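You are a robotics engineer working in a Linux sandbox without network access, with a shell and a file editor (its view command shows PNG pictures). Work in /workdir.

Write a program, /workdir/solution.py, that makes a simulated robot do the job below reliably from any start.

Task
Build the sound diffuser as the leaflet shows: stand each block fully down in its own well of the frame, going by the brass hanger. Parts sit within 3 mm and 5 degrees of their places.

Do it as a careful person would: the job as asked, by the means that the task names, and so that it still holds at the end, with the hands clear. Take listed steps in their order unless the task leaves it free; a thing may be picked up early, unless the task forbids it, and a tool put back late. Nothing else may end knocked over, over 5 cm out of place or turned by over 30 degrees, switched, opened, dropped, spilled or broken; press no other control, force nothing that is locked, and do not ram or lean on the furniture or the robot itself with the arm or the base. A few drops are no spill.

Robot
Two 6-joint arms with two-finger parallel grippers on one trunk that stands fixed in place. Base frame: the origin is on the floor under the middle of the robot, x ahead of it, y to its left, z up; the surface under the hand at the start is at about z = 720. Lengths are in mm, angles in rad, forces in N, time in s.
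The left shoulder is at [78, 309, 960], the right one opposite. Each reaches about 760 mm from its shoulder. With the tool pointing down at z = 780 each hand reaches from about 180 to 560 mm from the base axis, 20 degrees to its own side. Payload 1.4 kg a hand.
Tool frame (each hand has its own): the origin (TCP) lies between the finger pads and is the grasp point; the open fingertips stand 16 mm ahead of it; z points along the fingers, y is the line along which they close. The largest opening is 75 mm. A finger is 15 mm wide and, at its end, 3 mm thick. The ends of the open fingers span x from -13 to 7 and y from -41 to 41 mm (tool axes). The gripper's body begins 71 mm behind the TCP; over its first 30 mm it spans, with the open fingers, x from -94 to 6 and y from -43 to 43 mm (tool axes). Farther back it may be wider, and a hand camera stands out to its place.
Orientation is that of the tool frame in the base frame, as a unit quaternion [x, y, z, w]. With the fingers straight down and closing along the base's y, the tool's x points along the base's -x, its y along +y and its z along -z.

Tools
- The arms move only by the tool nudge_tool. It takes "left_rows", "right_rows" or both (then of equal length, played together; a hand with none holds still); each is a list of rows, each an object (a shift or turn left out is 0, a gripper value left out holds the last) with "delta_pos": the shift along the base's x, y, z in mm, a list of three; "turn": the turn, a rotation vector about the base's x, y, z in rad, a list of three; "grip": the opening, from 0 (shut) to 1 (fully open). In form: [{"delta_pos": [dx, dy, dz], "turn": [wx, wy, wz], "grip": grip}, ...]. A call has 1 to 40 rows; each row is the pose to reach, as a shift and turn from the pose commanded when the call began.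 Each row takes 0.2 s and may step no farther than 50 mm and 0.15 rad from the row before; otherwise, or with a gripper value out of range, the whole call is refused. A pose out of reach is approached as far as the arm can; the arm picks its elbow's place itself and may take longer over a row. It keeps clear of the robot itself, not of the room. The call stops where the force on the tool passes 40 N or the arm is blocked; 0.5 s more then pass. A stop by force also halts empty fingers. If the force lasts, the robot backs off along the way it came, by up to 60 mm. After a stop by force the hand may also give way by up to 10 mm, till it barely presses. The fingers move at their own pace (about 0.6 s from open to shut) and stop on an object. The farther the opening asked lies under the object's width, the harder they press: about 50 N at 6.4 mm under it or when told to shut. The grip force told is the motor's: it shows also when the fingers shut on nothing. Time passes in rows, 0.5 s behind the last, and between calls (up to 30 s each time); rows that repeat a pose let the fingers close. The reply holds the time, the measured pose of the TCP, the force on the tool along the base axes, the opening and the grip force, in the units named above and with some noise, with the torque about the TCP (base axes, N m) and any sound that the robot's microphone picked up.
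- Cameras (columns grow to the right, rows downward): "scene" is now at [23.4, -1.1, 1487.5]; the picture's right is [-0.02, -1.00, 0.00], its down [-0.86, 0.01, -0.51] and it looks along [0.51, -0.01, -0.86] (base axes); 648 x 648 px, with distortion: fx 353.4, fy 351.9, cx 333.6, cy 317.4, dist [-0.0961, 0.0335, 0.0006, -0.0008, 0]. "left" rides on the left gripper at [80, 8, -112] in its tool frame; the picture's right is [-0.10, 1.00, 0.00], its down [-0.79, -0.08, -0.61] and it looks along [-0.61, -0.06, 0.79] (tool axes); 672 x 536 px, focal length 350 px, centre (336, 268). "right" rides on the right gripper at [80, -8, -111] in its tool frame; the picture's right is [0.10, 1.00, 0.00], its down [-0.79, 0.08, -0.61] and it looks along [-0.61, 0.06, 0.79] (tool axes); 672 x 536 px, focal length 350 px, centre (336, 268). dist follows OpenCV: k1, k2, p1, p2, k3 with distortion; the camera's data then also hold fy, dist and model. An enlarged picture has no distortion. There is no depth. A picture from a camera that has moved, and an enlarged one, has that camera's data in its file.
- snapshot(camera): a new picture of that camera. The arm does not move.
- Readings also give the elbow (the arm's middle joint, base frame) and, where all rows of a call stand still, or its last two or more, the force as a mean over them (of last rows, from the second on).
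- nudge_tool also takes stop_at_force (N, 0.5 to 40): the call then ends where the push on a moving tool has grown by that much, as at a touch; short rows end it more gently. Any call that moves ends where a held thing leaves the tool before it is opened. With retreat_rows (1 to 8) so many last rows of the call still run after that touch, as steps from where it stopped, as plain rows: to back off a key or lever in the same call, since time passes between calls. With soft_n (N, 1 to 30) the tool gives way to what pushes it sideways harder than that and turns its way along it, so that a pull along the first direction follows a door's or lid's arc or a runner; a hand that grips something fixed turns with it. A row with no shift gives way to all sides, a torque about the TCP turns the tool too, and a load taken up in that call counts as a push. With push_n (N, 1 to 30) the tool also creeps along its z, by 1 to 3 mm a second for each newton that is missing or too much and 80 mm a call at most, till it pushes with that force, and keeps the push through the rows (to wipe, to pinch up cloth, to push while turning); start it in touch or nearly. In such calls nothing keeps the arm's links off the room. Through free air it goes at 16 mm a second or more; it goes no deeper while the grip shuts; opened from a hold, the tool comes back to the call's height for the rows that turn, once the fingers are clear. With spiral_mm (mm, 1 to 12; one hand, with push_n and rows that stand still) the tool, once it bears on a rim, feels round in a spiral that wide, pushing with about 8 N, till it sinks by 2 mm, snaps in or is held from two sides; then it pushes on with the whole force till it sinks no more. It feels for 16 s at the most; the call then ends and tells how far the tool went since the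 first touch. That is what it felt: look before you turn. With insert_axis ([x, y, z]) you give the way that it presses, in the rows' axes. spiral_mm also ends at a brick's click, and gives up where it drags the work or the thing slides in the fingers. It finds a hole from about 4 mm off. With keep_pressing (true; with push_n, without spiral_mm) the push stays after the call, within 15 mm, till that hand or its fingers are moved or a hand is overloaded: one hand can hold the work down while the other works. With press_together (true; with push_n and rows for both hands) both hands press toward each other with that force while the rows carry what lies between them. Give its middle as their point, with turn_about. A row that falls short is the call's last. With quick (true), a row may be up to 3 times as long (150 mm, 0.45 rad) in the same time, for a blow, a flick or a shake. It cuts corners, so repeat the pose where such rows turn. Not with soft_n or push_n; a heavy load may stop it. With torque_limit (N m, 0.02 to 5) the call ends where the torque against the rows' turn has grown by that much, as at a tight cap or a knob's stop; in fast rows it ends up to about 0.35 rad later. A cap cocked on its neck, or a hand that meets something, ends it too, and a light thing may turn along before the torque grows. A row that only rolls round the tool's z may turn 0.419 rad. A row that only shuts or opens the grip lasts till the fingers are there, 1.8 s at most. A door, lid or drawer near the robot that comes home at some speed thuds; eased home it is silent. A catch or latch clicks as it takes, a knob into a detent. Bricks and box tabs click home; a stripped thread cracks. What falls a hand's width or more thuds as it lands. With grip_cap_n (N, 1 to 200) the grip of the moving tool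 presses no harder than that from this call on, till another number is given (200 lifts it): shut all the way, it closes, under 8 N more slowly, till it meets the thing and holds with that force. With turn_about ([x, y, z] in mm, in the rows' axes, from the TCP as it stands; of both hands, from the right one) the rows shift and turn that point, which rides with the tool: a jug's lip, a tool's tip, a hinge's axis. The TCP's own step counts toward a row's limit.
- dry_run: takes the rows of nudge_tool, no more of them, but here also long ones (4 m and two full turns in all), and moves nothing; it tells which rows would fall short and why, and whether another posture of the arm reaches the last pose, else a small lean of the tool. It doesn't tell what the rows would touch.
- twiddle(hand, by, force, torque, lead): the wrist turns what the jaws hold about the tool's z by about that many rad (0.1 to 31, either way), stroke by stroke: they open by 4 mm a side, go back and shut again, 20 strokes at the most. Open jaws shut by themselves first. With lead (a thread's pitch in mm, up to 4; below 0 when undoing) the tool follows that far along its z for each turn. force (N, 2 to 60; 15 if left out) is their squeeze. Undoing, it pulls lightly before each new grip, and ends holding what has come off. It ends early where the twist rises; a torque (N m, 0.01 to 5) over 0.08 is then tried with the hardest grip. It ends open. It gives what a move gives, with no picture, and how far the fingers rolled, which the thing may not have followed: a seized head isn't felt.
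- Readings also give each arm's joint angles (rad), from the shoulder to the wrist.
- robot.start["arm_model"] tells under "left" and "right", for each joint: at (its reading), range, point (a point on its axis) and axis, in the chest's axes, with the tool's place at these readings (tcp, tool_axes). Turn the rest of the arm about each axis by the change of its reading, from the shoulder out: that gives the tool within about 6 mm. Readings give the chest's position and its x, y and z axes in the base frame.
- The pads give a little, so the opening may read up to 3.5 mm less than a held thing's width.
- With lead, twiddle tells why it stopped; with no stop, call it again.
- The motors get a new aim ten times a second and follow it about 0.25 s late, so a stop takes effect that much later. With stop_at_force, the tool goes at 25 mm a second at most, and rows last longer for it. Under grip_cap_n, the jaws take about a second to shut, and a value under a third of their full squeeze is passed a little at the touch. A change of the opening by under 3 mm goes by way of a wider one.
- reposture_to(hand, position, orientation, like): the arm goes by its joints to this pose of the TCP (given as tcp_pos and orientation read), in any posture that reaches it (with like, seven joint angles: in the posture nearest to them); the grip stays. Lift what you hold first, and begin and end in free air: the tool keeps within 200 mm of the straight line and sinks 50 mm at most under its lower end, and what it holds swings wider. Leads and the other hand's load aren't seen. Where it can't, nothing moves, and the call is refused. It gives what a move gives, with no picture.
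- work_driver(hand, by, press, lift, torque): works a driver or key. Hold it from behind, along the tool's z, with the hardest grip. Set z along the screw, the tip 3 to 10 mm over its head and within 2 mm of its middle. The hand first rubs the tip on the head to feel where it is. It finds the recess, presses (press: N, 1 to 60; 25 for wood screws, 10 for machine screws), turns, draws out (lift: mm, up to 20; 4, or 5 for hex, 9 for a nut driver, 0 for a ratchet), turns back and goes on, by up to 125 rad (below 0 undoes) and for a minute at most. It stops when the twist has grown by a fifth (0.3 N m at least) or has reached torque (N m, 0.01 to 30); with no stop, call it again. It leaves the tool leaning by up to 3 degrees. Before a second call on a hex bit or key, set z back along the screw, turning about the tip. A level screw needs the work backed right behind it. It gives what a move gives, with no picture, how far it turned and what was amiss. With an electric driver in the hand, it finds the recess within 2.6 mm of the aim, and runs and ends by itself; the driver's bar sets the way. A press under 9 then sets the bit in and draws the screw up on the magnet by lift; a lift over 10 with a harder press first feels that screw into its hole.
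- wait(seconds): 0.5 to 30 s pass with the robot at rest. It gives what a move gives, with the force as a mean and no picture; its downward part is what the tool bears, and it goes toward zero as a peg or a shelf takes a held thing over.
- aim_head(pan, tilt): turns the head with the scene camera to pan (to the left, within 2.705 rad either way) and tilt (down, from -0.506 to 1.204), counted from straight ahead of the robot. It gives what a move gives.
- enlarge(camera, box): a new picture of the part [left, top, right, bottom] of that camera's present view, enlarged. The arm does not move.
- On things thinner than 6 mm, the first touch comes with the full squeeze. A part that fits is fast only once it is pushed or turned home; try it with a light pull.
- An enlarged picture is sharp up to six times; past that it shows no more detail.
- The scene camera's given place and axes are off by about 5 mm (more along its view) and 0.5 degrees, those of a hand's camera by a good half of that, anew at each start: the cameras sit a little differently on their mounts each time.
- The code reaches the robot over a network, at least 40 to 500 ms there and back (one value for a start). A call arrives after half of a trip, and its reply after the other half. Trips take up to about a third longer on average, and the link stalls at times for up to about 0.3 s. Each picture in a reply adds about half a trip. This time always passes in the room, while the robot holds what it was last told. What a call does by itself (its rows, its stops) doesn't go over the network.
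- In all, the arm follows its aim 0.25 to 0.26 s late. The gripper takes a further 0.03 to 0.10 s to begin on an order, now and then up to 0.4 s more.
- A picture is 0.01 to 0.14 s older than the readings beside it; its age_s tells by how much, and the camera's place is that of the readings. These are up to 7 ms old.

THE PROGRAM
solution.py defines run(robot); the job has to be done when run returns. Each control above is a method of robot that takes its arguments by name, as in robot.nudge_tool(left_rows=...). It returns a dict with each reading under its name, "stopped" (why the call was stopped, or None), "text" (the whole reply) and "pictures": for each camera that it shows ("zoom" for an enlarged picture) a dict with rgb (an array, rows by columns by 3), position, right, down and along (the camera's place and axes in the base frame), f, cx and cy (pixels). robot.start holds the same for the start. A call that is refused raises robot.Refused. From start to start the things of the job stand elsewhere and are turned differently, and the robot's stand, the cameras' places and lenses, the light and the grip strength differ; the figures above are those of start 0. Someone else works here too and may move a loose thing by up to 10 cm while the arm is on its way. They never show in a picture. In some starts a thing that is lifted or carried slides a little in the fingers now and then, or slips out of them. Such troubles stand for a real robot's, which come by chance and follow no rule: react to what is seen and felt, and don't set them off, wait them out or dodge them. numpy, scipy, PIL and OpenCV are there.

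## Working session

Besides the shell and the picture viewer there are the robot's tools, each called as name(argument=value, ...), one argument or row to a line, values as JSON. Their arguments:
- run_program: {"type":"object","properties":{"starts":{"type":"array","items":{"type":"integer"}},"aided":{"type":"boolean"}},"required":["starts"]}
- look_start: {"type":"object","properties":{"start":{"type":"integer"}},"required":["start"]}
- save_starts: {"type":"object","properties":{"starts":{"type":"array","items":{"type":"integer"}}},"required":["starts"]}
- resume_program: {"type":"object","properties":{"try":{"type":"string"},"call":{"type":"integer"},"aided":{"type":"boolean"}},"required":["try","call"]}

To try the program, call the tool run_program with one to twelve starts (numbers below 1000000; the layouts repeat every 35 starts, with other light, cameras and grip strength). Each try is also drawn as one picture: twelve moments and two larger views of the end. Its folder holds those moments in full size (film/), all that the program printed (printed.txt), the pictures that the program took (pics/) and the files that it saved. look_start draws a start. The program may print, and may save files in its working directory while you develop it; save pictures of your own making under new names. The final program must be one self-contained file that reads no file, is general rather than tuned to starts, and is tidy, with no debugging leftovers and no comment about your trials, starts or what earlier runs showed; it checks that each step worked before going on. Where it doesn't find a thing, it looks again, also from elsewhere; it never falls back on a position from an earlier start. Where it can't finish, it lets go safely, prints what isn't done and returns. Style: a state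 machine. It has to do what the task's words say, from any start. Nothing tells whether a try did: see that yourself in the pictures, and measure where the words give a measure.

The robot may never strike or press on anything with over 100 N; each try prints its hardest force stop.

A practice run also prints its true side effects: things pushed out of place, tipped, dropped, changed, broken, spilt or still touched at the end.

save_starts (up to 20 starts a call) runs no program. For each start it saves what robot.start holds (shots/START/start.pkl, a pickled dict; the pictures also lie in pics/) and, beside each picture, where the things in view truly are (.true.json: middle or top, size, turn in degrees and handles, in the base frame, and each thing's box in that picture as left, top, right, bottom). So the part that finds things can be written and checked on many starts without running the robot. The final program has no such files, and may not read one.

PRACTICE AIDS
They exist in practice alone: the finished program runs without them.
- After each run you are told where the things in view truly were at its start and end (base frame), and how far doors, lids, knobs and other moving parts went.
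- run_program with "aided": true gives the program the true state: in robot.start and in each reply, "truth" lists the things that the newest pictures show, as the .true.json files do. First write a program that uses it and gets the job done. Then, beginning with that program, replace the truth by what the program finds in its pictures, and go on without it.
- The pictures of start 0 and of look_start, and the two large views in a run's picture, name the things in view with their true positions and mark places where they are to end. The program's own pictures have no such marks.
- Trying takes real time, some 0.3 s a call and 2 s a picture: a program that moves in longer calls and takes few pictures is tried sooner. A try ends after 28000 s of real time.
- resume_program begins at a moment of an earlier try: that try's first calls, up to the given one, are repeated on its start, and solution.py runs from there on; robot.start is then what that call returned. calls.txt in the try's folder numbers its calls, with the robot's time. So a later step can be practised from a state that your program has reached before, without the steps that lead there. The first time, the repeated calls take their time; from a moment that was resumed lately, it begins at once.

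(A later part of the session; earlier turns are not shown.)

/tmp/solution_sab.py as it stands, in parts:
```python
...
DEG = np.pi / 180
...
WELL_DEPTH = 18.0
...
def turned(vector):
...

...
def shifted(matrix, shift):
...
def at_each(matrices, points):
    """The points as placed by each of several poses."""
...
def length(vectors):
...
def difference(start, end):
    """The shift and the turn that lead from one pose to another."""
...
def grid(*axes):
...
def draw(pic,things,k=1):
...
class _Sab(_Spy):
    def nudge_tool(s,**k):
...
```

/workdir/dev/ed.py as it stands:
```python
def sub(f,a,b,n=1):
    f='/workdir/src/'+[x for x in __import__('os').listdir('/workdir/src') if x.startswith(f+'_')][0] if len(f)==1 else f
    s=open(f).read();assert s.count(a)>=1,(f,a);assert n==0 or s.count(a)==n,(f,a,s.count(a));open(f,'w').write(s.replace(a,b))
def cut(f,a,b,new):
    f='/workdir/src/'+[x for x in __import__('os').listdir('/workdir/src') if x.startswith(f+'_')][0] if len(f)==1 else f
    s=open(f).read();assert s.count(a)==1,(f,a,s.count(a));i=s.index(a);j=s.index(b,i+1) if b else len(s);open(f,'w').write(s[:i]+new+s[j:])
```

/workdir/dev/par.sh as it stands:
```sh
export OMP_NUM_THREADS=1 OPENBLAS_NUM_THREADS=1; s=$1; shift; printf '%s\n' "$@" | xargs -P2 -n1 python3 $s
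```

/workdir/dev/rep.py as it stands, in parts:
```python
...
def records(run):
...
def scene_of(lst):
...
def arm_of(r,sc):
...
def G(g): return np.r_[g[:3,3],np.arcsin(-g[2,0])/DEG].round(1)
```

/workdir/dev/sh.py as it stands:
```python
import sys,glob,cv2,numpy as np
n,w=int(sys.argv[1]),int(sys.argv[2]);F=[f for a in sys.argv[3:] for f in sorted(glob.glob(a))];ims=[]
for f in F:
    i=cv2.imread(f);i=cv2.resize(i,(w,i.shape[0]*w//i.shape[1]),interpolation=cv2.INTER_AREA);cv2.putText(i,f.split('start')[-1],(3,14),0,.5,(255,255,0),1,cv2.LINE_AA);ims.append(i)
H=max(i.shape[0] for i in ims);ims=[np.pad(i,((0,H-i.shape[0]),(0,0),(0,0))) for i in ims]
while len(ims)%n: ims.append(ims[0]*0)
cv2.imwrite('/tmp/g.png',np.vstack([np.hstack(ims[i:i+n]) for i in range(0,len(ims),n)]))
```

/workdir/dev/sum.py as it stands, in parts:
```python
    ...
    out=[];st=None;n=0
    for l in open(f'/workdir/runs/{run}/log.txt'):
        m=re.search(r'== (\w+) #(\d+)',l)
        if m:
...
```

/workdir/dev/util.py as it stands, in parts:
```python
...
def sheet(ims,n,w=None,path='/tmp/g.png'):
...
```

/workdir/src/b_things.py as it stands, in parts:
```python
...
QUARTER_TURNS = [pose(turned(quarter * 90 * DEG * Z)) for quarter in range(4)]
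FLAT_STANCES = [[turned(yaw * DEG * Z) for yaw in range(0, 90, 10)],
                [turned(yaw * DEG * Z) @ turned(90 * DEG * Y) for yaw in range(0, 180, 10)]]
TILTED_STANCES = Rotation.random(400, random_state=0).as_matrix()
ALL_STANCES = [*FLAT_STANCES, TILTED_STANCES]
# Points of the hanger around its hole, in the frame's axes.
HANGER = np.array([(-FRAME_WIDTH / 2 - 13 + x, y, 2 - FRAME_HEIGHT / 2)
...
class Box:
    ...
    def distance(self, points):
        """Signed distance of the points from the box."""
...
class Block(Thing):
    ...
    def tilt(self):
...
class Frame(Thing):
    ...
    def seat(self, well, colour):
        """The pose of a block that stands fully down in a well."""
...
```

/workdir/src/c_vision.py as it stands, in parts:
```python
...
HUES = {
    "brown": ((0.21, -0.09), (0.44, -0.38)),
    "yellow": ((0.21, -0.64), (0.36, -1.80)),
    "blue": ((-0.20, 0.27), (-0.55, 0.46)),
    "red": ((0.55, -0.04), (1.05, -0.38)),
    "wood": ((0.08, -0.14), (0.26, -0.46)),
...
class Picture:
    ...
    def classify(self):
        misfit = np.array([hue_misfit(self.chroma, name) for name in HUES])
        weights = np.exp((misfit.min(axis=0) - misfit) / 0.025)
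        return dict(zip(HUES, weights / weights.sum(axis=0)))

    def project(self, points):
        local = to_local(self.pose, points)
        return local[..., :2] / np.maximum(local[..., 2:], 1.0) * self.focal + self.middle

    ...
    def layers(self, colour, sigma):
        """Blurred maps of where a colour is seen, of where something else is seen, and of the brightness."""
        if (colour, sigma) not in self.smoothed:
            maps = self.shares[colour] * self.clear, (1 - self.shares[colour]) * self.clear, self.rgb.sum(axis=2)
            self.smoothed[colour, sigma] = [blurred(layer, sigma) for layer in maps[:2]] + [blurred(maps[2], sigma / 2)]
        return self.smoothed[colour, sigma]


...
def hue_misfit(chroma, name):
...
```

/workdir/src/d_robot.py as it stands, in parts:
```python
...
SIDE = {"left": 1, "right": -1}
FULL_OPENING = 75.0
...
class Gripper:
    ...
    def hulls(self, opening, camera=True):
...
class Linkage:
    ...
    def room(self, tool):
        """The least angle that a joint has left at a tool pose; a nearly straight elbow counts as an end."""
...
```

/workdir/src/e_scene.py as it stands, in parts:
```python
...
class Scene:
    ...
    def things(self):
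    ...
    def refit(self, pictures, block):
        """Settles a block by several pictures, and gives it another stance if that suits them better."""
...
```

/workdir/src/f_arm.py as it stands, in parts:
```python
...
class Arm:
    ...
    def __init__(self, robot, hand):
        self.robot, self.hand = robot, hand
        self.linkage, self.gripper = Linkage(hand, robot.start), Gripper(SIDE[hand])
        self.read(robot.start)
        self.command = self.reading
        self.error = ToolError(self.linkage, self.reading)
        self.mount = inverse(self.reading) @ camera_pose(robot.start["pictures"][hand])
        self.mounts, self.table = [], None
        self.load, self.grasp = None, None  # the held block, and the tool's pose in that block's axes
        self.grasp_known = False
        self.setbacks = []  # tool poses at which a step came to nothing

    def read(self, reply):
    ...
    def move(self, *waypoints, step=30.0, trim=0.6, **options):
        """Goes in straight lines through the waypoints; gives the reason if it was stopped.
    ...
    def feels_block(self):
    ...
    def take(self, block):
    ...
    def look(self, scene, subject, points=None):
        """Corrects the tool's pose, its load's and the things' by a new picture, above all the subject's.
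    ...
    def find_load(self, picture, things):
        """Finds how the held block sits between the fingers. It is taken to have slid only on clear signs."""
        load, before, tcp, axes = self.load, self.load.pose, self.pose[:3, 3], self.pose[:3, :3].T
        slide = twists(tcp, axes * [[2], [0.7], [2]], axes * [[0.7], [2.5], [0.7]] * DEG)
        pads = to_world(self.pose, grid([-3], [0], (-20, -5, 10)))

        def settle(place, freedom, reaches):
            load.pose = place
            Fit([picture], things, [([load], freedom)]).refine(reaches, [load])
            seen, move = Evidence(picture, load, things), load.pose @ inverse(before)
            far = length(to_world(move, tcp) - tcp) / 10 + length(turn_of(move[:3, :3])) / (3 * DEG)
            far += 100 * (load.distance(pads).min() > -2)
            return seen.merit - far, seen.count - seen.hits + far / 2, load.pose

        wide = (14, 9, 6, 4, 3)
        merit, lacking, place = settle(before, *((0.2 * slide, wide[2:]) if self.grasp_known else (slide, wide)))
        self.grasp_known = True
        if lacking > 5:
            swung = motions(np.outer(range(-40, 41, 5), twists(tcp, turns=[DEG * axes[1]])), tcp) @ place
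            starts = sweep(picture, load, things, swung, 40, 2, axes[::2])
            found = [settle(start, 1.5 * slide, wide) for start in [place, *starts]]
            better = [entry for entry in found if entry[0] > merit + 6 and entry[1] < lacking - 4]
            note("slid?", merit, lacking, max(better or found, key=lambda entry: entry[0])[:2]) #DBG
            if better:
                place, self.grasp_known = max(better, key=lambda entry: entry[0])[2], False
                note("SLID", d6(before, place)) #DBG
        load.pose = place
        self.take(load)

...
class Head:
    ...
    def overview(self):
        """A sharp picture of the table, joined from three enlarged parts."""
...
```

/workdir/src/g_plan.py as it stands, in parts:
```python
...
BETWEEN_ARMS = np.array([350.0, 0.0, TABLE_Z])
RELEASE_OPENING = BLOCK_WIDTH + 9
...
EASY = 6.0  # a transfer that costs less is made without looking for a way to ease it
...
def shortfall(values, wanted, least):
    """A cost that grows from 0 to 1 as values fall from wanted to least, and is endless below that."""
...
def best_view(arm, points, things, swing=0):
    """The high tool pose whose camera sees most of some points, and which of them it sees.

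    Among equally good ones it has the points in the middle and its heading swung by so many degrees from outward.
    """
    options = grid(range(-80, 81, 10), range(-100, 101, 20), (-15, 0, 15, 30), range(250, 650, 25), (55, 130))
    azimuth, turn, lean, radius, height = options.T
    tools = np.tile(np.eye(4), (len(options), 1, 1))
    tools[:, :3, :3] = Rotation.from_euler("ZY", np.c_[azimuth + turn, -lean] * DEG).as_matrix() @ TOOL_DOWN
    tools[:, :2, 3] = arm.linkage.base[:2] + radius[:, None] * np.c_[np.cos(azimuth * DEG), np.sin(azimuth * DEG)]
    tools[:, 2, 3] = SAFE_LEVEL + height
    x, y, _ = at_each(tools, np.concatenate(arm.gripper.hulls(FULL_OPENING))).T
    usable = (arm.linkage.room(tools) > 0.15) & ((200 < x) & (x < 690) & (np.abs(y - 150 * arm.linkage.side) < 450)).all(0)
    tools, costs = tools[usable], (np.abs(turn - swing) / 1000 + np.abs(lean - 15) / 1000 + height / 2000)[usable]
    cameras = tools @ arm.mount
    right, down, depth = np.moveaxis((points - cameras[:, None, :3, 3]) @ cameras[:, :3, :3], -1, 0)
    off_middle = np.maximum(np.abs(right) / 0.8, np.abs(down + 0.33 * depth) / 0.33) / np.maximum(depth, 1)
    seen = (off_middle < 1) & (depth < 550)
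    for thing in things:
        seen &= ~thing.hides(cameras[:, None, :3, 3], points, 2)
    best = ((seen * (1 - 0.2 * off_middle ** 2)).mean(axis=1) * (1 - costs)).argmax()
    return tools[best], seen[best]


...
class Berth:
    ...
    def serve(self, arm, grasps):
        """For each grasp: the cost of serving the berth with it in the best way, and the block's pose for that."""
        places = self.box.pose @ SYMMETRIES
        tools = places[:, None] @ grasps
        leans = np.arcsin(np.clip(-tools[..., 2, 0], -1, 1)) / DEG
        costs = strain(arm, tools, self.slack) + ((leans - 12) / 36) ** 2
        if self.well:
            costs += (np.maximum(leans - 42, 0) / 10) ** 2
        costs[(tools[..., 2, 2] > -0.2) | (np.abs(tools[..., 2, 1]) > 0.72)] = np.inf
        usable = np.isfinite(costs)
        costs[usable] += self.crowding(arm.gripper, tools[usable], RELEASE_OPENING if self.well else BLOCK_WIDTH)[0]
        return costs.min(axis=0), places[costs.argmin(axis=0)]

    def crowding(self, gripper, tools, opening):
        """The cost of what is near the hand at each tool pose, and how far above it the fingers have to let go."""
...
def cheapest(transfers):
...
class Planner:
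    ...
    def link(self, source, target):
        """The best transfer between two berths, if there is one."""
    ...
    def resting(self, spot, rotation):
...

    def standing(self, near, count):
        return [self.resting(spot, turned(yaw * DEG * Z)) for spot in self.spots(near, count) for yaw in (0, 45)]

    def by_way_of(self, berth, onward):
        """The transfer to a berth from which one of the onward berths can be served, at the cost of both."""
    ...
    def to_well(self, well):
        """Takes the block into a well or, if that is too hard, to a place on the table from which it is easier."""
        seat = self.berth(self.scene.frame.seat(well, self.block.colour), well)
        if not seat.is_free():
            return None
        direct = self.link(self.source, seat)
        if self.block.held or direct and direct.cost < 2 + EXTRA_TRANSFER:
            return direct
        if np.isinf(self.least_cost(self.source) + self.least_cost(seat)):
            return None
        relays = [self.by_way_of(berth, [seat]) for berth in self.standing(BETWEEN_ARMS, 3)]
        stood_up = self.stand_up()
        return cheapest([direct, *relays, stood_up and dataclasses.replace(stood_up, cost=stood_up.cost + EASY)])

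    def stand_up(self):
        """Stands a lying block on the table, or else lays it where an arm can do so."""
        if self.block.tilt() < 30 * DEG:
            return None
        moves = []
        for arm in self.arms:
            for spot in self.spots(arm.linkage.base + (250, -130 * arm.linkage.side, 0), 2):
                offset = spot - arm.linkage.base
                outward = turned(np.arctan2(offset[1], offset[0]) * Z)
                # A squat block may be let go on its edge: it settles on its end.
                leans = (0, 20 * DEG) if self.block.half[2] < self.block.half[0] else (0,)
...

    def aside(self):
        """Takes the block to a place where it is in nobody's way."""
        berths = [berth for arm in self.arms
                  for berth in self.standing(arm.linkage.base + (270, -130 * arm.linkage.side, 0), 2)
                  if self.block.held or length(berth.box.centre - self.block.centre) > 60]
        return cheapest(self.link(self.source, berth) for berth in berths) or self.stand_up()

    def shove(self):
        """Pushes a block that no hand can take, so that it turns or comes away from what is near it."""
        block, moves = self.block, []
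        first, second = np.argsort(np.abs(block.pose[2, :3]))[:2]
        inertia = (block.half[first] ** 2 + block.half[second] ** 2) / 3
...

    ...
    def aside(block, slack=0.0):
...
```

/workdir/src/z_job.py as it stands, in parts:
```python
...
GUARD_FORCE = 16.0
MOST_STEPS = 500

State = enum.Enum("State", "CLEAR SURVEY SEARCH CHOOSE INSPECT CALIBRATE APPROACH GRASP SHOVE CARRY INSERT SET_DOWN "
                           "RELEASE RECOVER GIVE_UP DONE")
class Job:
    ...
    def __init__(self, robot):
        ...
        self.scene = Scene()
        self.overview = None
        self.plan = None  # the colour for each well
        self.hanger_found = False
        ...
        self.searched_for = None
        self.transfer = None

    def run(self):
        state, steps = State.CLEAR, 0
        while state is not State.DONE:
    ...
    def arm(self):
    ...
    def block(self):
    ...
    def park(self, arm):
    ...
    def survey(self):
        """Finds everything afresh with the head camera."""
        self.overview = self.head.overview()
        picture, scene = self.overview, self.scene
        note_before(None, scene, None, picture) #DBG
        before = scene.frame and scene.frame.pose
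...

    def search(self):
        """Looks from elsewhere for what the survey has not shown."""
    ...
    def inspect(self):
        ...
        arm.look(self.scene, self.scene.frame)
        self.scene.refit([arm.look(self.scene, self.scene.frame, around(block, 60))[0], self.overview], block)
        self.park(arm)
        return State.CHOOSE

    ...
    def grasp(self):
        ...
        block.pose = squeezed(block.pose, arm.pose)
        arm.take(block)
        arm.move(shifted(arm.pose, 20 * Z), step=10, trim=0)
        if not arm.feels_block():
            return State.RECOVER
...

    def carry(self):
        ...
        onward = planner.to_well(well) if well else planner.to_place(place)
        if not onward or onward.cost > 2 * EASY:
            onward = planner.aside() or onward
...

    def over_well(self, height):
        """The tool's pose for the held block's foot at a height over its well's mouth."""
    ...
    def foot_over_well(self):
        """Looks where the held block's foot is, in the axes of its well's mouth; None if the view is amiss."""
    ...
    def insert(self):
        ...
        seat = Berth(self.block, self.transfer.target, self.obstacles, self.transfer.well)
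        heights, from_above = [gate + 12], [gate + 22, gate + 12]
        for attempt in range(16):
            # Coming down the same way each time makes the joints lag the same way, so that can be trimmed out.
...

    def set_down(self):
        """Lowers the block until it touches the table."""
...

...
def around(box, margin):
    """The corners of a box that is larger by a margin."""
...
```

```bash
cd /workdir && cat > /tmp/e.py <<'E'
exec(open('dev/ed.py').read())
sub('z','''        self.overview = None
''','')
sub('z','''        self.overview = self.head.overview()
        picture, scene = self.overview, self.scene
''','''        picture, scene = self.head.overview(), self.scene
''')
sub('z','''        self.scene.refit([arm.look(self.scene, self.scene.frame, around(block, 60))[0], self.overview], block)
        self.park(arm)
''','''        close_up = arm.look(self.scene, self.scene.frame, around(block, 60))[0]
        self.park(arm)
        self.scene.refit([close_up, self.head.overview()], block)
''')
cut('c','''        misfit = np.array([hue_misfit(self.chroma, name)''','''    def project''','''        weights = np.array([np.exp(-np.minimum(hue_misfit(self.chroma, name), 2) / 0.025) for name in HUES])
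        weights /= weights.sum(axis=0)
        return dict(zip(HUES, weights))

''')
sub('c','''        if (colour, sigma) not in self.smoothed:
''','''        if (colour, sigma) not in self.smoothed:
            if len(self.smoothed) > 4:
                del self.smoothed[next(iter(self.smoothed))]
''')
cut('g','''    x, y, _ = at_each(tools, np.concatenate(arm.gripper.hulls''','''    cameras = tools''','''    usable = arm.linkage.room(tools) > 0.15
    for hull in arm.gripper.hulls(FULL_OPENING):
        x, y, _ = at_each(tools, hull).T
        usable &= ((200 < x) & (x < 690) & (np.abs(y - 150 * arm.linkage.side) < 450)).all(axis=0)
    tools, costs = tools[usable], (np.abs(turn - swing) / 1000 + np.abs(lean - 15) / 1000 + height / 2000)[usable]
''')
E
python3 /tmp/e.py; python3 dev/mem.py | tr '\n' ';'; echo; python3 dev/sum.py 015_start{35,36,37,38,39,42,44,43,46,52}; cat runs/015*/log.txt | grep -E "SHORT|blocked" | cut -c1-120 | head
```

```text
base 96;join peak 46 kept 14 rss 147 0.1s;pic peak 80 kept 45 rss 211 0.3s;frame peak 75 kept 10 rss 236 2.0s;blocks peak 52 kept 42 rss 248 3.4s;plan peak 23 kept 0 rss 260 0.3s;bare peak 6 kept 0 rss 260 0.0s;view peak 34 kept 0 rss 284 0.2s;view2 peak 39 kept 0 rss 285 0.4s;next peak 31 kept 0 rss 286 0.2s;shove peak 34 kept 0 rss 289 4.8s;refit peak 10 kept 0 rss 289 4.0s;
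015_start35 | Lbr(0,1)l40 | Lbr(0,1)l40 sab DROP | Lbr(0,1)l40 !APP@d010 gone:br | Lbr(0,1)l40 slid aside sab DROP INSPECT#62 | Lbr(0,1)l40 sab DROP INSPECT#83 | Rbr(0,1)l40 | Rbr(0,1)l40 sab DROP | Rbr(0,1)l45 i4 | Lbr>l-35 c10.6 sab DROP INSPECT#156 | Lbr>l70 c12.6 slid gone:br | Rbr(-1,-1)l10 sab DROP | Rbr(-1,-1)l10 i3 | Rye(1,0)l20 i4 | Rye(0,-1)l40 i5 | Lye(-1,1)l30 i4 | Rbl(1,-1)l20 slid i5 i4 | Lbl>l10 | Rbl(0,0)l15 slid slid aside gone:bl INSPECT#384 | Rbl>l-45 c10.5 slid | Rbl(0,0)l15 i3 | Rre(1,1)l30 i6 | Lre(-1,0)l45 i4
015_start36 | Rbr(0,1)l25 | Rbr(0,1)l25 slid i4 | Rbr(-1,-1)l30 sab DROP INSPECT#63 | Lbr>l-45 c10.7 !APP@d026 gone:ye INSPECT#86 | Lbr>l-45 c10.5 sab DROP | Rbr(-1,-1)l10 sab DROP INSPECT#124 | Rbr>l65 c9.2 sab DROP INSPECT#144 | Rbr>l65 c8.9 sab DROP | Rbr(-1,-1)l10 i4 | Rye(1,0)l30 i5 | Rye(0,-1)l20 sab DROP INSPECT#234 | Rye(0,-1)l40 i6 | Rye>l-45 c7.7 slid stopSET gone:ye | Rye(-1,1)l15 i4 | Rbl(1,-1)l30 i8 | Lbl>l10 | Rbl(0,0)l25 slid i3 i3 | Rre(1,1)l35 i8 | Lre(-1,0)l45 i8
015_start37 | Rbr(0,1)l15 | Rbr(0,1)l15 sab DROP INSPECT#34 | Rbr(0,1)l15 i3 | Rye>l25 c14.2 sab DROP INSPECT#78 | Lbr>l-85 c12.6 | Lbr>l-85 c12.6 !APP@d030 gone:br INSPECT#102
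015_start38 | Rbr(0,1)l50 | Rbr(0,1)l50 sab DROP | Rbr(0,1)l50 i4 | Rbr(-1,-1)l35 sab DROP | Rbr(-1,-1)l35 i3 | Rye(-1,1)l55 c6.4 sab DROP INSPECT#119 | Rye(-1,1)l55 c6.4 sab DROP INSPECT#140 | Rre>l25 c8.6 sab DROP | Rye(-1,1)l55 c6.5 !APP@d053 INSPECT#178 | Rye(-1,1)l55 c7.6 slid i5 i4 | Lye>l20 c5.7 | Lye>l15 c5.7 slid stopSET | Rye(1,0)l35 i4 | Lye>l30 c5.6 sab DROP | Rye(0,-1)l30 i3 | Rbl(0,0)l40 i3 | Lbl>l25 gone:bl INSPECT#366 | Rbl(1,-1)l55 c8.5 slid i6 | Rre(1,1)l45 slid i8 i8 | Lre(-1,0)l55 c5.9 i6
015_start39 | Lbr(0,1)l40 | Lbr(0,1)l40 i3 | Rbr(-1,-1)l20 | Rbr(-1,-1)l20 sab DROP | Rbr(-1,-1)l20 sab DROP INSPECT#85 | Rbr(-1,-1)l20 i3 | Rye(1,0)l45 slid i4 i5 | Rye(0,-1)l45 sab DROP INSPECT#169 | Lye>l25 sab DROP | Lye>l25 sab DROP | Lye>l25 stopSET stopSET | Rye(0,-1)l35 slid aside stopSET | Rye(0,-1)l35 sab DROP | Rye(0,-1)l35 i4 | Lye(-1,1)l55 c6.1 slid i1 i5 | Rye(-1,1)l35 i5 | Rbl(1,-1)l45 slid i3 | Lbl>l20 c5.1 | Rbl(0,0)l40 i7 | Lre(1,1)l50 slid i9 | Rre(-1,0)l30 slid i6
015_start42 | Rbr(0,1)l25 | Rbr(0,1)l25 sab DROP INSPECT#34 | Rbr(0,1)l30 i3 | Rbr(-1,-1)l35 !APP@d024 gone:br | Rbr(-1,-1)l30 i4 | Rye(1,0)l30 sab DROP | Rye(1,0)l30 i5 | Rye(0,-1)l40 sab DROP | Lye>l10 stopSET | Rye(0,-1)l20 sab DROP INSPECT#208 | Rye(0,-1)l20 i4 | Rye(-1,1)l40 sab DROP | Lbl>l20 stopSET | Lye(-1,1)l35 i4 | Rbl(1,-1)l30 i3 | Rbl(0,0)l25 slid i8 i6 | Rre(1,1)l40 i4 | Lre>l35 sab DROP | Rre(-1,0)l30 i4
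015_start44 | Lbr(0,1)l35 | Lbr(0,1)l35 sab DROP INSPECT#34 | Lbr(0,1)l35 sab DROP | Lbr(0,1)l40 i7 | Rbr(-1,-1)l35 | Rbr(-1,-1)l35 sab DROP | Rre>l10 c5.1 slid stopSET | Rbr(-1,-1)l30 i3 | Rye(1,0)l40 !APP@d051 gone:ye | Rye(1,0)l40 !CAR@d056 i1 !INS@d059 sab DROP INSPECT#200 | Lye(1,0)l50 slid aside | Rye(1,0)l40 i5 | Rye(0,-1)l50 sab DROP INSPECT#269 | Rye(0,-1)l-35 c5.6 slid i4 i16 i16 aside sab DROP INSPECT#383 | Rye(0,-1)l55 c6.8 i3 | Rye(-1,1)l60 c7.8 slid GIVE_UP#423 stopGIV
015_start43 | Rbr(0,1)l30 | Rbr(0,1)l30 sab DROP | Rbr(0,1)l30 !APP@d010 gone:br | Rbr(0,1)l30 i3 | Rbr(-1,-1)l15 i3 | Rye(-1,1)l40 i3 | Rye(1,0)l40 i4 | Rye(0,-1)l40 sab DROP | Rye(0,-1)l40 slid i1 i3 | Rbl(0,0)l25 sab DROP | Rbl(0,0)l25 i3 | Lbl>l20 | Lbl>l15 slid | Rbl(1,-1)l10 i8 | Rre(1,1)l30 i8 | Lre(-1,0)l50 sab DROP INSPECT#344 | Lre>l-45 c8.5 slid | Rre(-1,0)l30 sab DROP INSPECT#383 | Lre(-1,0)l55 c7.0 sab DROP INSPECT#403 | Lre(-1,0)l55 c7.0 i8
015_start46 | Rbr(0,1)l25 | Lbr(0,1)l30 | Lbr(0,1)l30 sab DROP | Rbr(0,1)l25 sab DROP gone:ye INSPECT#62 | Lbr(0,1)l30 i4 | Rre>l10 c11.8 stopSET | Rye>l10 c6.0 stopSET | Rbr(-1,-1)l40 sab DROP INSPECT#148 | Rbr(-1,-1)l-35 sab DROP INSPECT#169 | Rbr(-1,-1)l-40 c5.9 i4 | Rye(1,0)l30 i6 | Rye(0,-1)l25 slid i5 i4 | Lye(-1,1)l20 !APP@d089 INSPECT#278 | Lye(-1,1)l20 sab DROP | Lye(-1,1)l20 sab DROP | Lye(-1,1)l25 slid i4 | Rbl(1,-1)l25 i3 | Lbl(0,0)l40 slid i4 i5 | Rre(1,1)l40 i4 | Lre(-1,0)l30 i4
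015_start52 SEARCH#7 | Rbr(-1,-1)l45 i4 | Rbr(0,1)l25 i3 | Rye(-1,1)l35 !APP@d026 gone:ye | Rye(-1,1)l35 slid aside sab DROP | Rye(-1,1)l35 i7 | Rye(0,-1)l35 sab DROP INSPECT#161 | Rye(0,-1)l35 i5 | Rye(1,0)l-40 c5.6 sab DROP INSPECT#209 | Rye(1,0)l55 c5.7 slid slid i2 sab DROP INSPECT#238 | Rye(1,0)l20 slid i4 | Rbl(0,0)l30 slid i1 slid i4 i3 | Lbl(1,-1)l45 | Lbl(1,-1)l45 i5 | Rre(-1,0)l40 slid slid i1 slid i5 slid i5 | Rre(1,1)l50 stopCAR DROP INSPECT#413 | Rre(1,1)l-40 i16 slid i12
 612 SHORT [22.5 -19.3 19.7 -4.1 -5.5 -0.2] es: [-0.864, 0.332, 0.0, 1.501, 1.127, 1.428, -0.372]
```

```bash
cd /workdir && tail -22 runs/015_start44/log.txt | grep -v -E "TEXT|==" | sed -E 's/ in \[[^]]*\]//' | cut -c1-190; echo; grep -B16 "gone blue" runs/015_start38/log.txt | grep -v -E "TEXT|==" | sed -E 's/ in \[[^]]*\]//' | cut -c1-170;  grep -A2 "gone blue" runs/015_start38/log.txt | tail -2 | cut -c1-150
```

```text
 661 release 8.88 [-2.3 -1.8 2.5]
 664 d139 s1.2 wo98 ye98 br93 br100 *ye100 ERR [0.3 0.9 0.0] t180
 669 d140 [] [552.6 -47.7 738.0] 1054 wo99 ye94w re99 bl100 re99 bl99 br86w br93w ye99 ye89w
 669 plan right yellow->(-1, 1) (l60 d20.0 x0.0 dr0 c7.8)
 676 d141 s0.7 bl100 *ye100 ERR [1.9 -2.0 -0.7] t90
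 678 d142 s0.1 *ye95 ERR [0.8 -3.1 -0.5] t90
 682 at grasp [-2.0 1.0 -0.0 0.2 0.5 0.0]
 685 d143 s0.0 *ye100 G [2.1 0.1 7.0 60.9] ERR [1.0 -3.0 1.4] t91
 685 carry right yellow->(-1, 1) (l61 d23.0 x2.1 dr0 c6.4)
 692 slid? -6.32 18.01 (28, 11)
 692 SLID [2.9 -0.2 -7.3 -0.0 13.3 -0.1]
 692 d144 s1.0 *wo95 ye97 re99 br100 ye100 *ye72 G [-4.3 0.2 13.7 74.2] foot [-8.2 -5.5 65.0] rot [-0.6 14.4 -0.3] Fz1 ERR [2.8 0.2 -6.0] t175
 698 STOP right 21 stopped in row 19 (right hand): the force on the tool changed by as much as was asked; the [2.0 2.8 -1.0] 44.30

 604 d116 s0.9 *wo94 re100 *bl99 G [-1.9 0.2 14.0 25.4] ERR [-0.7 0.7 1.1] t0
 604 carry left blue->[350.   0. 760.] (l25 d26.0 x-1.9 dr0 c0.1)
 608 slid? 6.32 29.01 (11, 27)
 608 d117 s0.6 *wo97 re100 bl68 br98 ye95 ye100 *bl44 G [-1.9 0.2 14.0 25.4] ERR [-2.9 0.7 40.7] t10
 612 SHORT [22.5 -19.3 19.7 -4.1 -5.5 -0.2] es: [-0.864, 0.332, 0.0, 1.501, 1.127, 1.428, -0.372]
right_elbow: [128.8, -380.0, 1209.9]
left joints allow a turn about the tool's z of: [2.094, -2.094]
chest position: [-0.1, -0.0, 960.1]
chest axes: [[1.0, 0.0, 0.0002], [0.0, 1.0, -0.0001], [-0.0002, 0.0001, 1.0]]
head pan, tilt: [-0.099, 0.979]
 615 release -30.41 [1.1 -0.1 3.9]
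 623 gone blue None 0.03 117
 623 found blue [333.3 19.3 743.4] 89.69 None 0.93
 623 d118 [] [610.3 -60.7 738.0] 1471 wo90 ye100w re98 bl92w br100w br82w ye96w re98 ye94w bl99
```

```bash
cd /workdir && python3 dev/sh.py 3 560 runs/015_start38/d11[67]* runs/015_start44/d144*; grep -B14 "gone blue" runs/015_start35/log.txt | grep -v -E "TEXT|==" | sed -E 's/ in \[[^]]*\]//' | cut -c1-170
```

```text
 673 carry right blue->(0, 0) (l16 d-4.1 x-3.2 dr0 c0.0)
 678 slid? -33.85 51.43 (-7, 23)
 678 SLID [11.7 -0.1 5.3 1.2 -41.0 0.2]
 678 d122 s0.7 *wo95 ye100 ye100 re100 re100 bl100 br90 *bl57 G [14.3 0.4 39.2 -24.8] foot [-10.1 1.7 107.0] rot [0.8 -41.6 0.5] Fz-3 ERR [11.7 0.2 8.9] t3
 678 carry right blue->[ 310. -240.  760.] (l-25 d0.8 x14.3 dr0 c1.1)
 684 slid? 3.95 13.03 (26, 15)
 684 d123 s1.0 re100 *bl56 G [13.9 0.2 39.2 -24.8] ERR [7.0 8.1 4.5] t34
 690 release -11.74 [0.6 0.5 9.5]
 698 gone blue None 0.38 88
```

View /tmp/g.png

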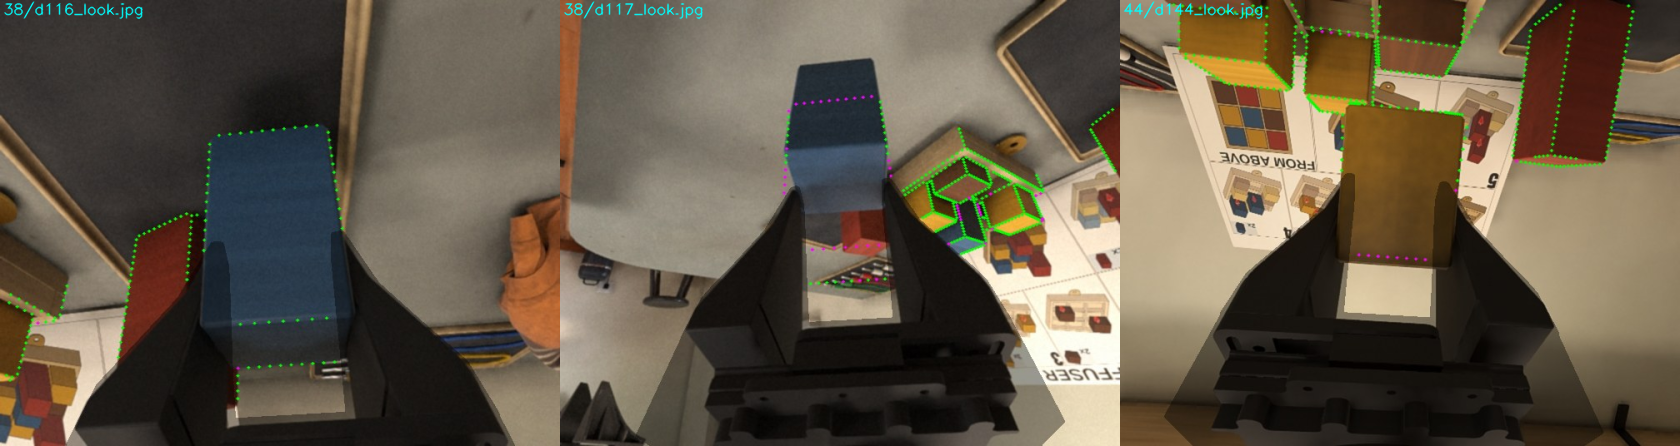

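```bash
cd /workdir && cat > /tmp/e.py <<'E'
exec(open('dev/ed.py').read())
sub('f','grid([-3], [0], (-20, -5, 10))','grid((-3, 5), [0], (-20, -2, 16))')
sub('f','load.distance(pads).min() > -2','load.distance(pads).min() > 2')
sub('f','swung, 40, 2, axes[::2])','swung, 50, 2, axes[::2])')
E
python3 /tmp/e.py; cat dev/r1.py; cat > dev/r4.py <<'E'
exec(open('/workdir/dev/rep.py').read())
ims=[]
for a in sys.argv[1:]:
    run,n=a.split(':');r=next(r for r in records(run) if r['kind']=='look' and r['n']==int(n))
    sc=scene_of(r['before']);arm=arm_of(r,sc);p,sh=arm.look(sc,sc.things[r['subject']]);b=arm.load
    x=min([x for x in r['truth'] if x['name'].startswith(b.colour)],key=lambda x:length(x['centre']-b.centre))
    print(a,G(arm.grasp),round(sh.get(b,0),2),b.centre-x['centre'],round(b.tilt()/DEG),x['tilt'])
    ims+=[draw(p,sc.things),np.dstack([p.shares[b.colour]*255]*2+[p.dim*255]).astype('uint8')]
sheet(ims,4,420)
E
python3 dev/r4.py 015_start38:117 015_start44:144 015_start35:121 015_start35:122
```

```text
exec(open('/workdir/dev/rep.py').read())
ev=[]
def note(*a): ev.append(a)
for run in sys.argv[1:]:
    state=None;n=0;tr=0;drift=[]
    for r in records(run):
        if r['kind']!='look' or not any(t[3] for t in r['before']): continue
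        sc=scene_of(r['after']);a=arm_of(r,sc);p=pic_of(r);p.pose=r['cam']
        a.error.true_pose=lambda x,t=r['tool']:t
        if r['state']=='GRASP': first=None
        else: a.grasp,a.grasp_known=state
        a.load.pose=a.pose@inverse(a.grasp);g0=a.grasp;ev.clear()
        a.find_load(p,sc.things);state=a.grasp,a.grasp_known;n+=1;tr+=bool(ev)
        if first is None or not a.grasp_known: first=a.grasp
        drift.append(G(a.grasp)-G(first))
        e=Evidence(p,a.load,sc.things)
        if not a.grasp_known or e.share<0.6: print('  ',run,r['n'],r['state'],a.load.colour,'SLID'*(not a.grasp_known),G(g0),G(a.grasp),'%.2f'%e.share,ev and np.r_[ev[0][1:3],ev[0][3]].round(0))
    print(run,n,'searches',tr,'drift',np.abs(drift).max(0) if drift else '')
015_start38:117 [ 4.   0.5 54.6 16. ] 1.0 [14.35  1.45  0.17] 9 10
015_start44:144 [-4.3  0.2 13.7 74.2] 0.73 [ 4.02  5.67 -5.96] 14 175
015_start35:121 [-3.2 -0.2 44.1 16.2] 1.0 [-6.42  4.34  1.35] 1 0
015_start35:122 [-2.6  0.1 47.4 14.6] 0.99 [-6.32  2.88  0.5 ] 2 3
```

View /tmp/g.png

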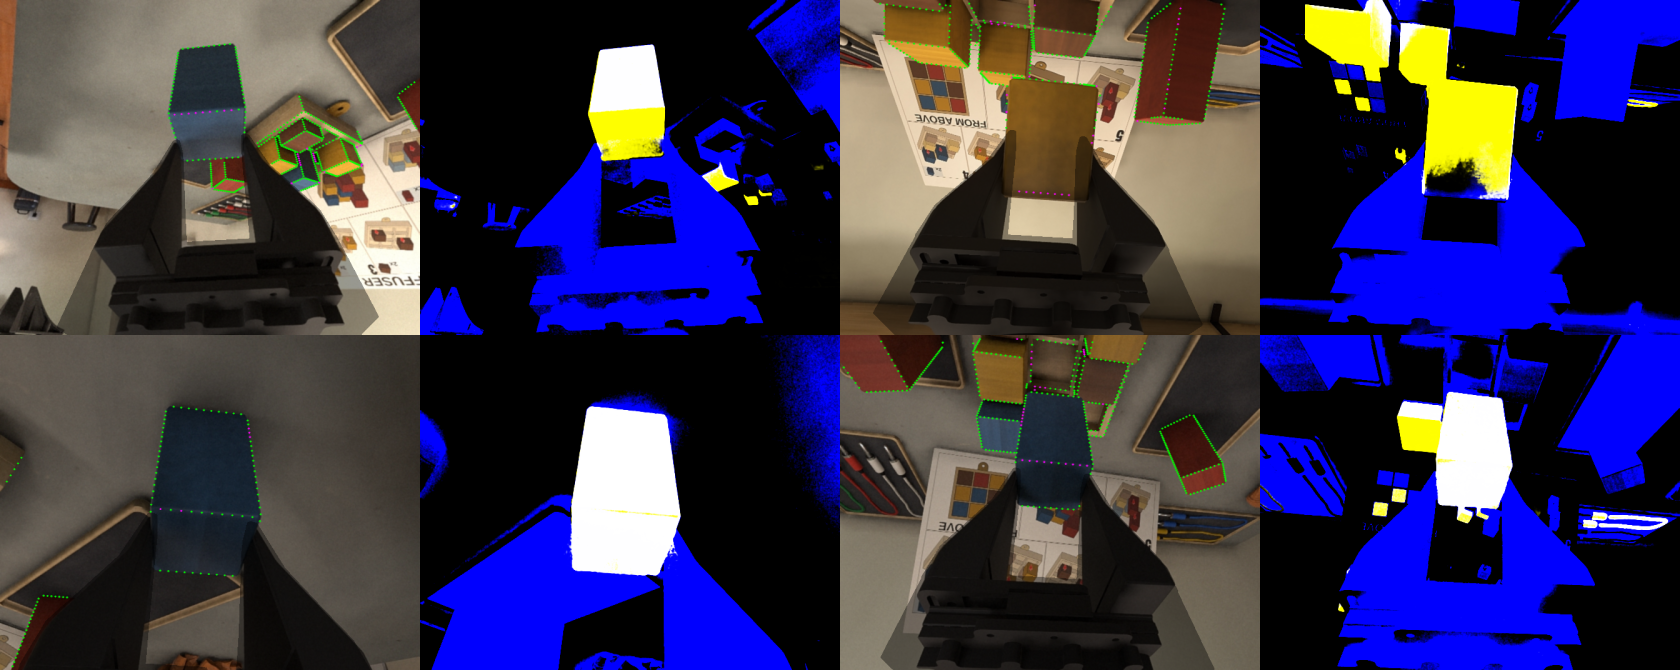

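```bash
cd /workdir && cat > dev/ft.py <<'E'
# ft.py min RUN...: foot positions of insertions with at least min looks
import sys,re
for run in sys.argv[2:]:
    cur=[];st=None;plan=''
    for l in open(f'/workdir/runs/{run}/log.txt'):
        m=re.search(r'== (\w+)',l)
        if ' carry ' in l: plan=re.sub(r' dr.*','',l.strip().split('carry ')[1])
        if m:
            if st=='INSERT' and len(cur)>=int(sys.argv[1]): print(run[9:],first,plan,' '.join(cur[:10]),m[1][:3])
            st=m[1];cur=[]
        m=re.search(r'(d\d+) .*foot \[(.*?)\] rot \[(.*?)\] Fz(-?\d+)',l)
        if m and st=='INSERT':
            if not cur: first=m[1]
            f=[float(x) for x in m[2].split()];r=sum(float(x)**2 for x in m[3].split())**.5
            cur.append('%.1f,%.1f,%.0f'%tuple(f)+('r%.1f'%r if r>1.8 else '')+('F'+m[4] if int(m[4])>5 else ''))
E
python3 dev/ft.py 8 015_start{35,36,38,39,42,44,43,46,52}
```

```text
36 d109 right blue->(1, -1) (l31 d7.8 x0.4 -4.3,1.3,50 2.6,-0.8,9 -1.0,-2.1,-0 1.6,-1.5,5 -1.2,-2.3,1 3.0,0.9,8 -0.6,0.0,3 -0.4,0.4,-9 REL
36 d141 right red->(1, 1) (l36 d21.1 x-0.3 -5.9,-3.1,68 0.2,0.1,77 1.1,-0.4,6 1.5,-0.2,-2F12 0.5,-0.2,71 -0.3,-0.8,6 0.6,-0.0,-8 0.8,0.1,-17 REL
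36 d155 left red->(-1, 0) (l45 d8.7 x2.3 -4.6,7.2,64r2.4 -1.1,-0.1,74 1.2,-2.6,10 0.2,-2.0,5 -1.5,-0.6,3 -1.5,2.0,0 -0.5,0.2,3 1.0,-0.9,-7 REL
38 d137 right red->(1, 1) (l45 d19.4 x-8.1 -6.0,-0.5,72 0.7,-1.7,73 1.3,-1.6,4 2.4,-0.9,3 -1.7,-1.1,0 0.3,0.2,3 -0.1,0.4,-8 0.5,0.4,-18 CAR
38 d146 right red->(1, 1) (l46 d17.5 x-8.2 -6.1,0.0,68 1.2,1.8,78 1.6,1.3,9 2.0,-0.7,4 -0.8,-1.7,2 -1.1,-1.0,2 -0.8,-0.8,-8 0.3,-0.3,-17 REL
39 d148 left red->(1, 1) (l49 d15.6 x-7.0 -4.1,2.5,76 1.7,0.7,5 1.9,1.0,3 0.7,1.7,4 1.6,1.3,3 -0.8,2.1,1 -0.1,0.6,2 1.4,-0.1,-6 1.7,-0.1,-15 REL
42 d111 right blue->(0, 0) (l25 d4.3 x0.9 -3.1,-2.6,75 1.3,-1.8,4 0.4,-2.0,4 -2.6,-1.4,0 1.5,1.8,4 -0.6,1.0,0 0.6,0.4,-6 3.1,0.2,-12r1.9 CAR
44 d096 right yellow->(0, -1) (l-42 d10.2 x7.6 -1.2,1.5,56 0.4,0.4,4 0.2,1.0,-2r1.8 -2.6,2.0,53 1.1,0.9,6 0.2,1.2,-2F7 0.3,0.4,53 0.0,1.0,4 0.0,1.9,-1 -1.0,0.6,53 CAR
44 d113 right yellow->(0, -1) (l-42 d10.4 x7.6 -0.6,0.9,55 -0.3,0.9,3 0.2,1.6,-1 -0.5,0.0,53 -0.6,0.8,3 0.2,2.5,-1 -0.9,0.3,52 0.9,0.4,4 0.7,1.1,-1 -0.6,-0.7,53 CAR
43 d090 right blue->(1, -1) (l10 d9.5 x0.1 -1.0,-3.2,73 0.1,1.8,5 -1.4,1.4,1 -4.5,0.4,0 2.2,1.4,4 2.2,0.8,6 -0.0,0.0,3 0.5,0.0,-7 REL
43 d104 right red->(1, 1) (l30 d20.0 x0.5 -6.5,-3.9,66 0.5,0.5,74 1.3,2.1,11 0.0,1.8,4 0.2,1.8,2 1.2,1.2,3 -0.3,-0.5,-8 -0.3,-0.5,-17 REL
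43 d142 left red->(-1, 0) (l54 d8.5 x-6.8 -0.8,-1.5,76 -0.1,0.1,1 0.3,-0.4,-3F8 2.2,-0.3,-3F10 0.9,6.3,73 0.2,1.1,74 0.9,-0.5,6 -0.6,0.5,-11 REL
52 d149 right red->(1, 1) (l-40 d20.3 x8.2 0.3,-0.2,74 1.3,-1.0,5 0.1,-1.3,-2 -0.8,3.1,74 0.8,2.2,7 1.0,-0.6,3 0.5,3.2,-1F6 -1.5,0.8,71 -0.4,0.6,5 0.3,2.7,-2r1.9F6 CAR
52 d167 right red->(1, 1) (l-43 d17.2 x9.3 1.4,-1.8,76 0.7,-1.6,3 0.8,-0.1,2 -0.5,-0.1,-3 -3.1,3.9,72 -0.3,2.2,8 1.5,0.4,5 0.0,-0.2,-3F6 -0.2,0.4,73 -0.6,0.1,3 REL
```

```bash
cd /workdir && t=$(grep d098 runs/015_start44/log.txt | awk '{print $1}'); awk -v t=$t '$2>t-3 && $2<t+3' runs/015_start44/calls.txt; t=$(grep d151 runs/015_start52/log.txt | awk '{print $1}'); awk -v t=$t '$2>t-3 && $2<t+3' runs/015_start52/calls.txt; cat > solution.py <<'E'
import numpy as np
np.set_printoptions(precision=1,suppress=True,linewidth=200)
def run(robot):
    def show(r):
        p=np.array(r['right_tcp_pos']);T=robot.snapshot(camera='right')['truth']
        t=min([x for x in T if 'block' in x['name']],key=lambda x:np.linalg.norm(x['centre']-p))
        print('%.1f'%r['time_s'],p,r['right_ft_force'],r['stopped'],t['centre'],t['tilt'],[x['centre'] for x in T if 'frame' in x['name']])
    show(robot.wait(seconds=0.5))
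    r=robot.nudge_tool(right_rows=[{}]*2,push_n=7,spiral_mm=4,insert_axis=[0,0,-1])
    print([l for l in r['text'].splitlines() if not l.startswith(('left_','right_','chest','head'))]);show(r)
    show(robot.nudge_tool(right_rows=[{}]*2))
E
```

```text
301 505.7 s nudge_tool
302 505.7 s enlarge
303 507.5 s nudge_tool
304 507.5 s enlarge
305 510.3 s nudge_tool
432 854.2 s enlarge
433 856.6 s nudge_tool
434 857.0 s enlarge
```

resume_program(
  try="015_start44",
  call=304,
  aided=true,
)

```text
start 44: the program ran to its end; ended at 524 s after 6 calls; force stops 0; side effects: block yellow is still touched; block yellow does not stay where it was left; picture: runs/016_start44/film.png
truly, at the start (base frame, mm): diffuser frame middle [537.0, -53.0, 738.0], turned -90.0 degrees; red diffuser block middle [579.0, 109.0, 775.0], turned 81.0 degrees; yellow diffuser block middle [385.0, 266.0, 750.0], turned 155.0 degrees; blue diffuser block middle [542.0, 299.0, 760.0], turned 154.0 degrees; brown diffuser block middle [435.0, 146.0, 745.0], turned 175.0 degrees; blue diffuser block middle [518.0, -292.0, 765.0], turned -90.0 degrees; yellow diffuser block middle [327.0, -207.0, 750.0], turned -20.0 degrees; yellow diffuser block middle [516.0, 108.0, 755.0], turned -90.0 degrees; red diffuser block middle [487.0, -220.0, 775.0], turned -178.0 degrees; brown diffuser block middle [448.0, -286.0, 745.0], turned -105.0 degrees; square block tray middle [480.0, -254.0, 726.0], turned -90.0 degrees; long block tray middle [516.0, 146.0, 726.0], turned -90.0 degrees
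truly, at the end (base frame, mm): diffuser frame middle [549.0, -58.0, 738.0], turned -84.0 degrees; red diffuser block middle [579.0, 109.0, 775.0], turned 81.0 degrees; yellow diffuser block middle [582.0, -106.0, 789.0], turned 2.0 degrees; blue diffuser block middle [542.0, 299.0, 760.0], turned 154.0 degrees; brown diffuser block middle [558.0, -8.0, 758.0], turned -174.0 degrees; blue diffuser block middle [518.0, -292.0, 765.0], turned -90.0 degrees; yellow diffuser block middle [288.0, -477.0, 742.0], turned 170.0 degrees; yellow diffuser block middle [613.0, -50.0, 770.0], turned 96.0 degrees; red diffuser block middle [289.0, -35.0, 770.0], turned -136.0 degrees; brown diffuser block middle [518.0, -112.0, 758.0], turned -84.0 degrees; square block tray middle [480.0, -254.0, 726.0], turned -90.0 degrees; diffuser leaflet middle [808.0, -61.0, 853.0], turned -87.0 degrees; white patch plug middle [716.0, -334.0, 732.0], turned -90.0 degrees; long block tray middle [516.0, 146.0, 726.0], turned -90.0 degrees; white patch plug middle [716.0, -372.0, 732.0], turned -90.0 degrees; red patch plug middle [716.0, -410.0, 732.0], turned -90.0 degrees
508.6 [ 560.3 -108.7  800. ] [-4.8, -1.4, 4.2] None [550.0, -101.0, 783.0] 9 [[537.0, -53.0, 738.0]]
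['time_s: 522.5', "right joints allow a turn about the tool's z of: [0.524, 0.0]", 'the right tool went since the first touch: [30.7, -7.3, 4.4]']
522.5 [ 591.6 -113.   786. ] [2.7, -6.8, 24.0] None [584.0, -105.0, 790.0] 23 [[549.0, -59.0, 738.0]]
523.5 [ 596.  -112.5  790.8] [3.9, -8.3, 24.5] None [582.0, -106.0, 789.0] 24 [[549.0, -58.0, 738.0]]
```

```bash
cd /workdir && cat > /tmp/e.py <<'E'
exec(open('dev/ed.py').read())
sub('g','''            costs += (np.maximum(leans - 42, 0) / 10) ** 2
''','''            # Leant back, the camera looks along the block and cannot tell whether it is upright.
            costs += (np.maximum(leans - 42, 0) / 10) ** 2 + shortfall(leans, -2, -17)
''')
cut('g','''    def aside(self):''','''    def shove(self):''','''    def aside(self):
        """Takes the block to a place where it is in nobody's way; it is laid down only if it cannot be stood."""
        spots = [spot for arm in self.arms for spot in self.spots(arm.front, 2)
                 if self.block.held or length((spot - self.block.centre)[:2]) > 60]

        def put(stances):
            return cheapest(self.link(self.source, self.resting(spot, turn)) for spot in spots for turn in stances)

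        return put(STANDING[:5:4]) or self.stand_up() or put(LYING[::4])

''')
sub('g','self.spots(arm.linkage.base + (250, -130 * arm.linkage.side, 0), 2)','self.spots(arm.front, 2)')
sub('g','''    def standing(self, near, count):
        return [self.resting(spot, turned(yaw * DEG * Z)) for spot in self.spots(near, count) for yaw in (0, 45)]

''','')
sub('g','''        relays = [self.by_way_of(berth, [seat]) for berth in self.standing(BETWEEN_ARMS, 3)]
''','''        relays = [self.by_way_of(self.resting(spot, turn), [seat])
                  for spot in self.spots(BETWEEN_ARMS, 3) for turn in STANDING[:5:4]]
''')
cut('b','FLAT_STANCES = ','# Points of the hanger','''STANDING = [turned(yaw * DEG * Z) for yaw in range(0, 90, 10)]
LYING = [turned(yaw * DEG * Z) @ turned(90 * DEG * Y) for yaw in range(0, 180, 10)]
TILTED = Rotation.random(400, random_state=0).as_matrix()
FLAT_STANCES, ALL_STANCES = (STANDING, LYING), (STANDING, LYING, TILTED)
''')
sub('e','TILTED_STANCES','TILTED')
sub('f','''        self.read(robot.start)
''','''        self.front = self.linkage.base + (255, -130 * SIDE[hand], 0)  # where this arm works most easily
        self.read(robot.start)
''')
sub('z','''        self.transfer = None

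''','''        self.transfer = None
        self.misses = 0  # how often the held block has failed to go into its well

''')
sub('z','''        arm.take(block)
        arm.move(''','''        arm.take(block)
        self.misses = 0
        arm.move(''')
sub('z','if not onward or onward.cost > 2 * EASY:','if not onward or onward.cost > 2 * EASY or well and self.misses >= MOST_MISSES:')
sub('z','MOST_STEPS = 500\n','MOST_STEPS = 500\nMOST_MISSES = 4\n')
cut('z','''        for attempt in range(16):''','''    def set_down(self):''','''        for attempt in range(14):
            # Coming down the same way each time makes the joints lag the same way, so that can be trimmed out.
            arm.move(*map(self.over_well, heights), step=8, trim=0.85 * (heights[-1] > 0), stop_at_force=GUARD_FORCE)
            if not arm.feels_block():
                return State.RECOVER
            foot = self.foot_over_well()
            if foot is None:
                break
            drop = seat.crowding(arm.gripper, self.over_well(-WELL_DEPTH)[None], RELEASE_OPENING)[1][0]
            deepest = drop - WELL_DEPTH
            off, askew = np.abs(foot[:2]).max(), length(difference(arm.pose, self.over_well(0))[1])
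            entered, pressed = foot[2] < -3 and off < 4 and askew < 3.5 * DEG, heights[-1] < deepest
            if entered and foot[2] < (-5 if pressed else min(deepest + 4, -7)):
                return State.RELEASE
            if entered and not pressed:
                heights = [min(deepest, heights[-1] - 4)]
            elif heights[-1] < 0 or not arm.grasp_known:
                break
            elif foot[2] > max(gate, 7):
                heights = [gate + 4, 3] if off < 6 and askew < 4 * DEG else [gate + 22, gate + 12]
            elif off < 1.3 + 0.07 * attempt and askew < 2 * DEG:
                heights = [max(deepest, -9)]
            else:
                heights = [13, 3]
        self.misses += 1
        arm.setbacks.append(self.over_well(-WELL_DEPTH))
        arm.move(shifted(arm.pose, 20 * Z), step=10, trim=0)
        return State.CLEAR if foot is None else State.CARRY

''')
sub('z','        heights, from_above = [gate + 12], [gate + 22, gate + 12]\n','        heights = [gate + 12]\n')
E
python3 /tmp/e.py; sed -i "s/if not a.grasp_known or e.share<0.6: print/if e.share<0.78 and not a.grasp_known or e.share<0.55 and e.count>15: print/; s/^    print(run,n,'searches'.*/    pass/" dev/r1.py;  time bash dev/par.sh dev/r1.py 015_start{35,36,38,39,42,44,43,46,52} 012_start{6,8,12} 011_start{2,3,7,9} | cut -c1-140
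```

```text
   015_start39 19 GRASP brown  [ 1.5 -0.  15.  20.1] [ 1.1 -0.  14.9 19. ] 0.53 [25.  9. 26.  9.]
   015_start44 144 CARRY yellow SLID [ 2.1  0.1  7.  60.9] [-4.3  0.2 13.7 74.2] 0.73 [-8. 19. 28. 12.]
   015_start52 71 CARRY yellow SLID [-7.8  0.   9.4 55.3] [-1.4 -0.2  6.9 41.4] 0.75 [14.  8. 32.  3.]
   015_start52 74 INSERT yellow SLID [-1.3 -0.2  7.  41.3] [-12.5   0.2  14.8  60.7] 0.71 [-6. 22. 24.  4.]
   012_start6 88 INSERT yellow  [-0.5 -0.5  6.1 44. ] [-0.5 -0.5  6.3 44.1] 0.47 [17. 17. 17. 18.]
   012_start6 96 INSERT yellow  [-0.5 -0.5  7.5 44.6] [-0.5 -0.5  7.6 44.6] 0.49 [18. 17. 17. 18.]
   012_start8 173 CARRY blue SLID [ 0.5 -0.  20.8 19.8] [-0.5 -0.1 20.9 20.8] 0.73 [37. 10. 57.  0.]
   012_start12 7 GRASP brown  [ 0.7 -0.  11.2 20.1] [ 0.4 -0.1 10.7 19.1] 0.47 [23. 10. 22. 10.]
   011_start2 58 INSERT yellow SLID [-1.3 -0.1 13.2 26.7] [ 1.7 -0.2 12.  21.3] 0.70 [26. 10. 35.  5.]
   011_start3 61 CARRY yellow SLID [ 0.3  0.  11.4 20.6] [ 2.8  0.3 32.4  7.2] 0.67 [-5. 31. 35. 13.]
real	2m56.161s
user	5m25.303s
sys	0m4.112s
```

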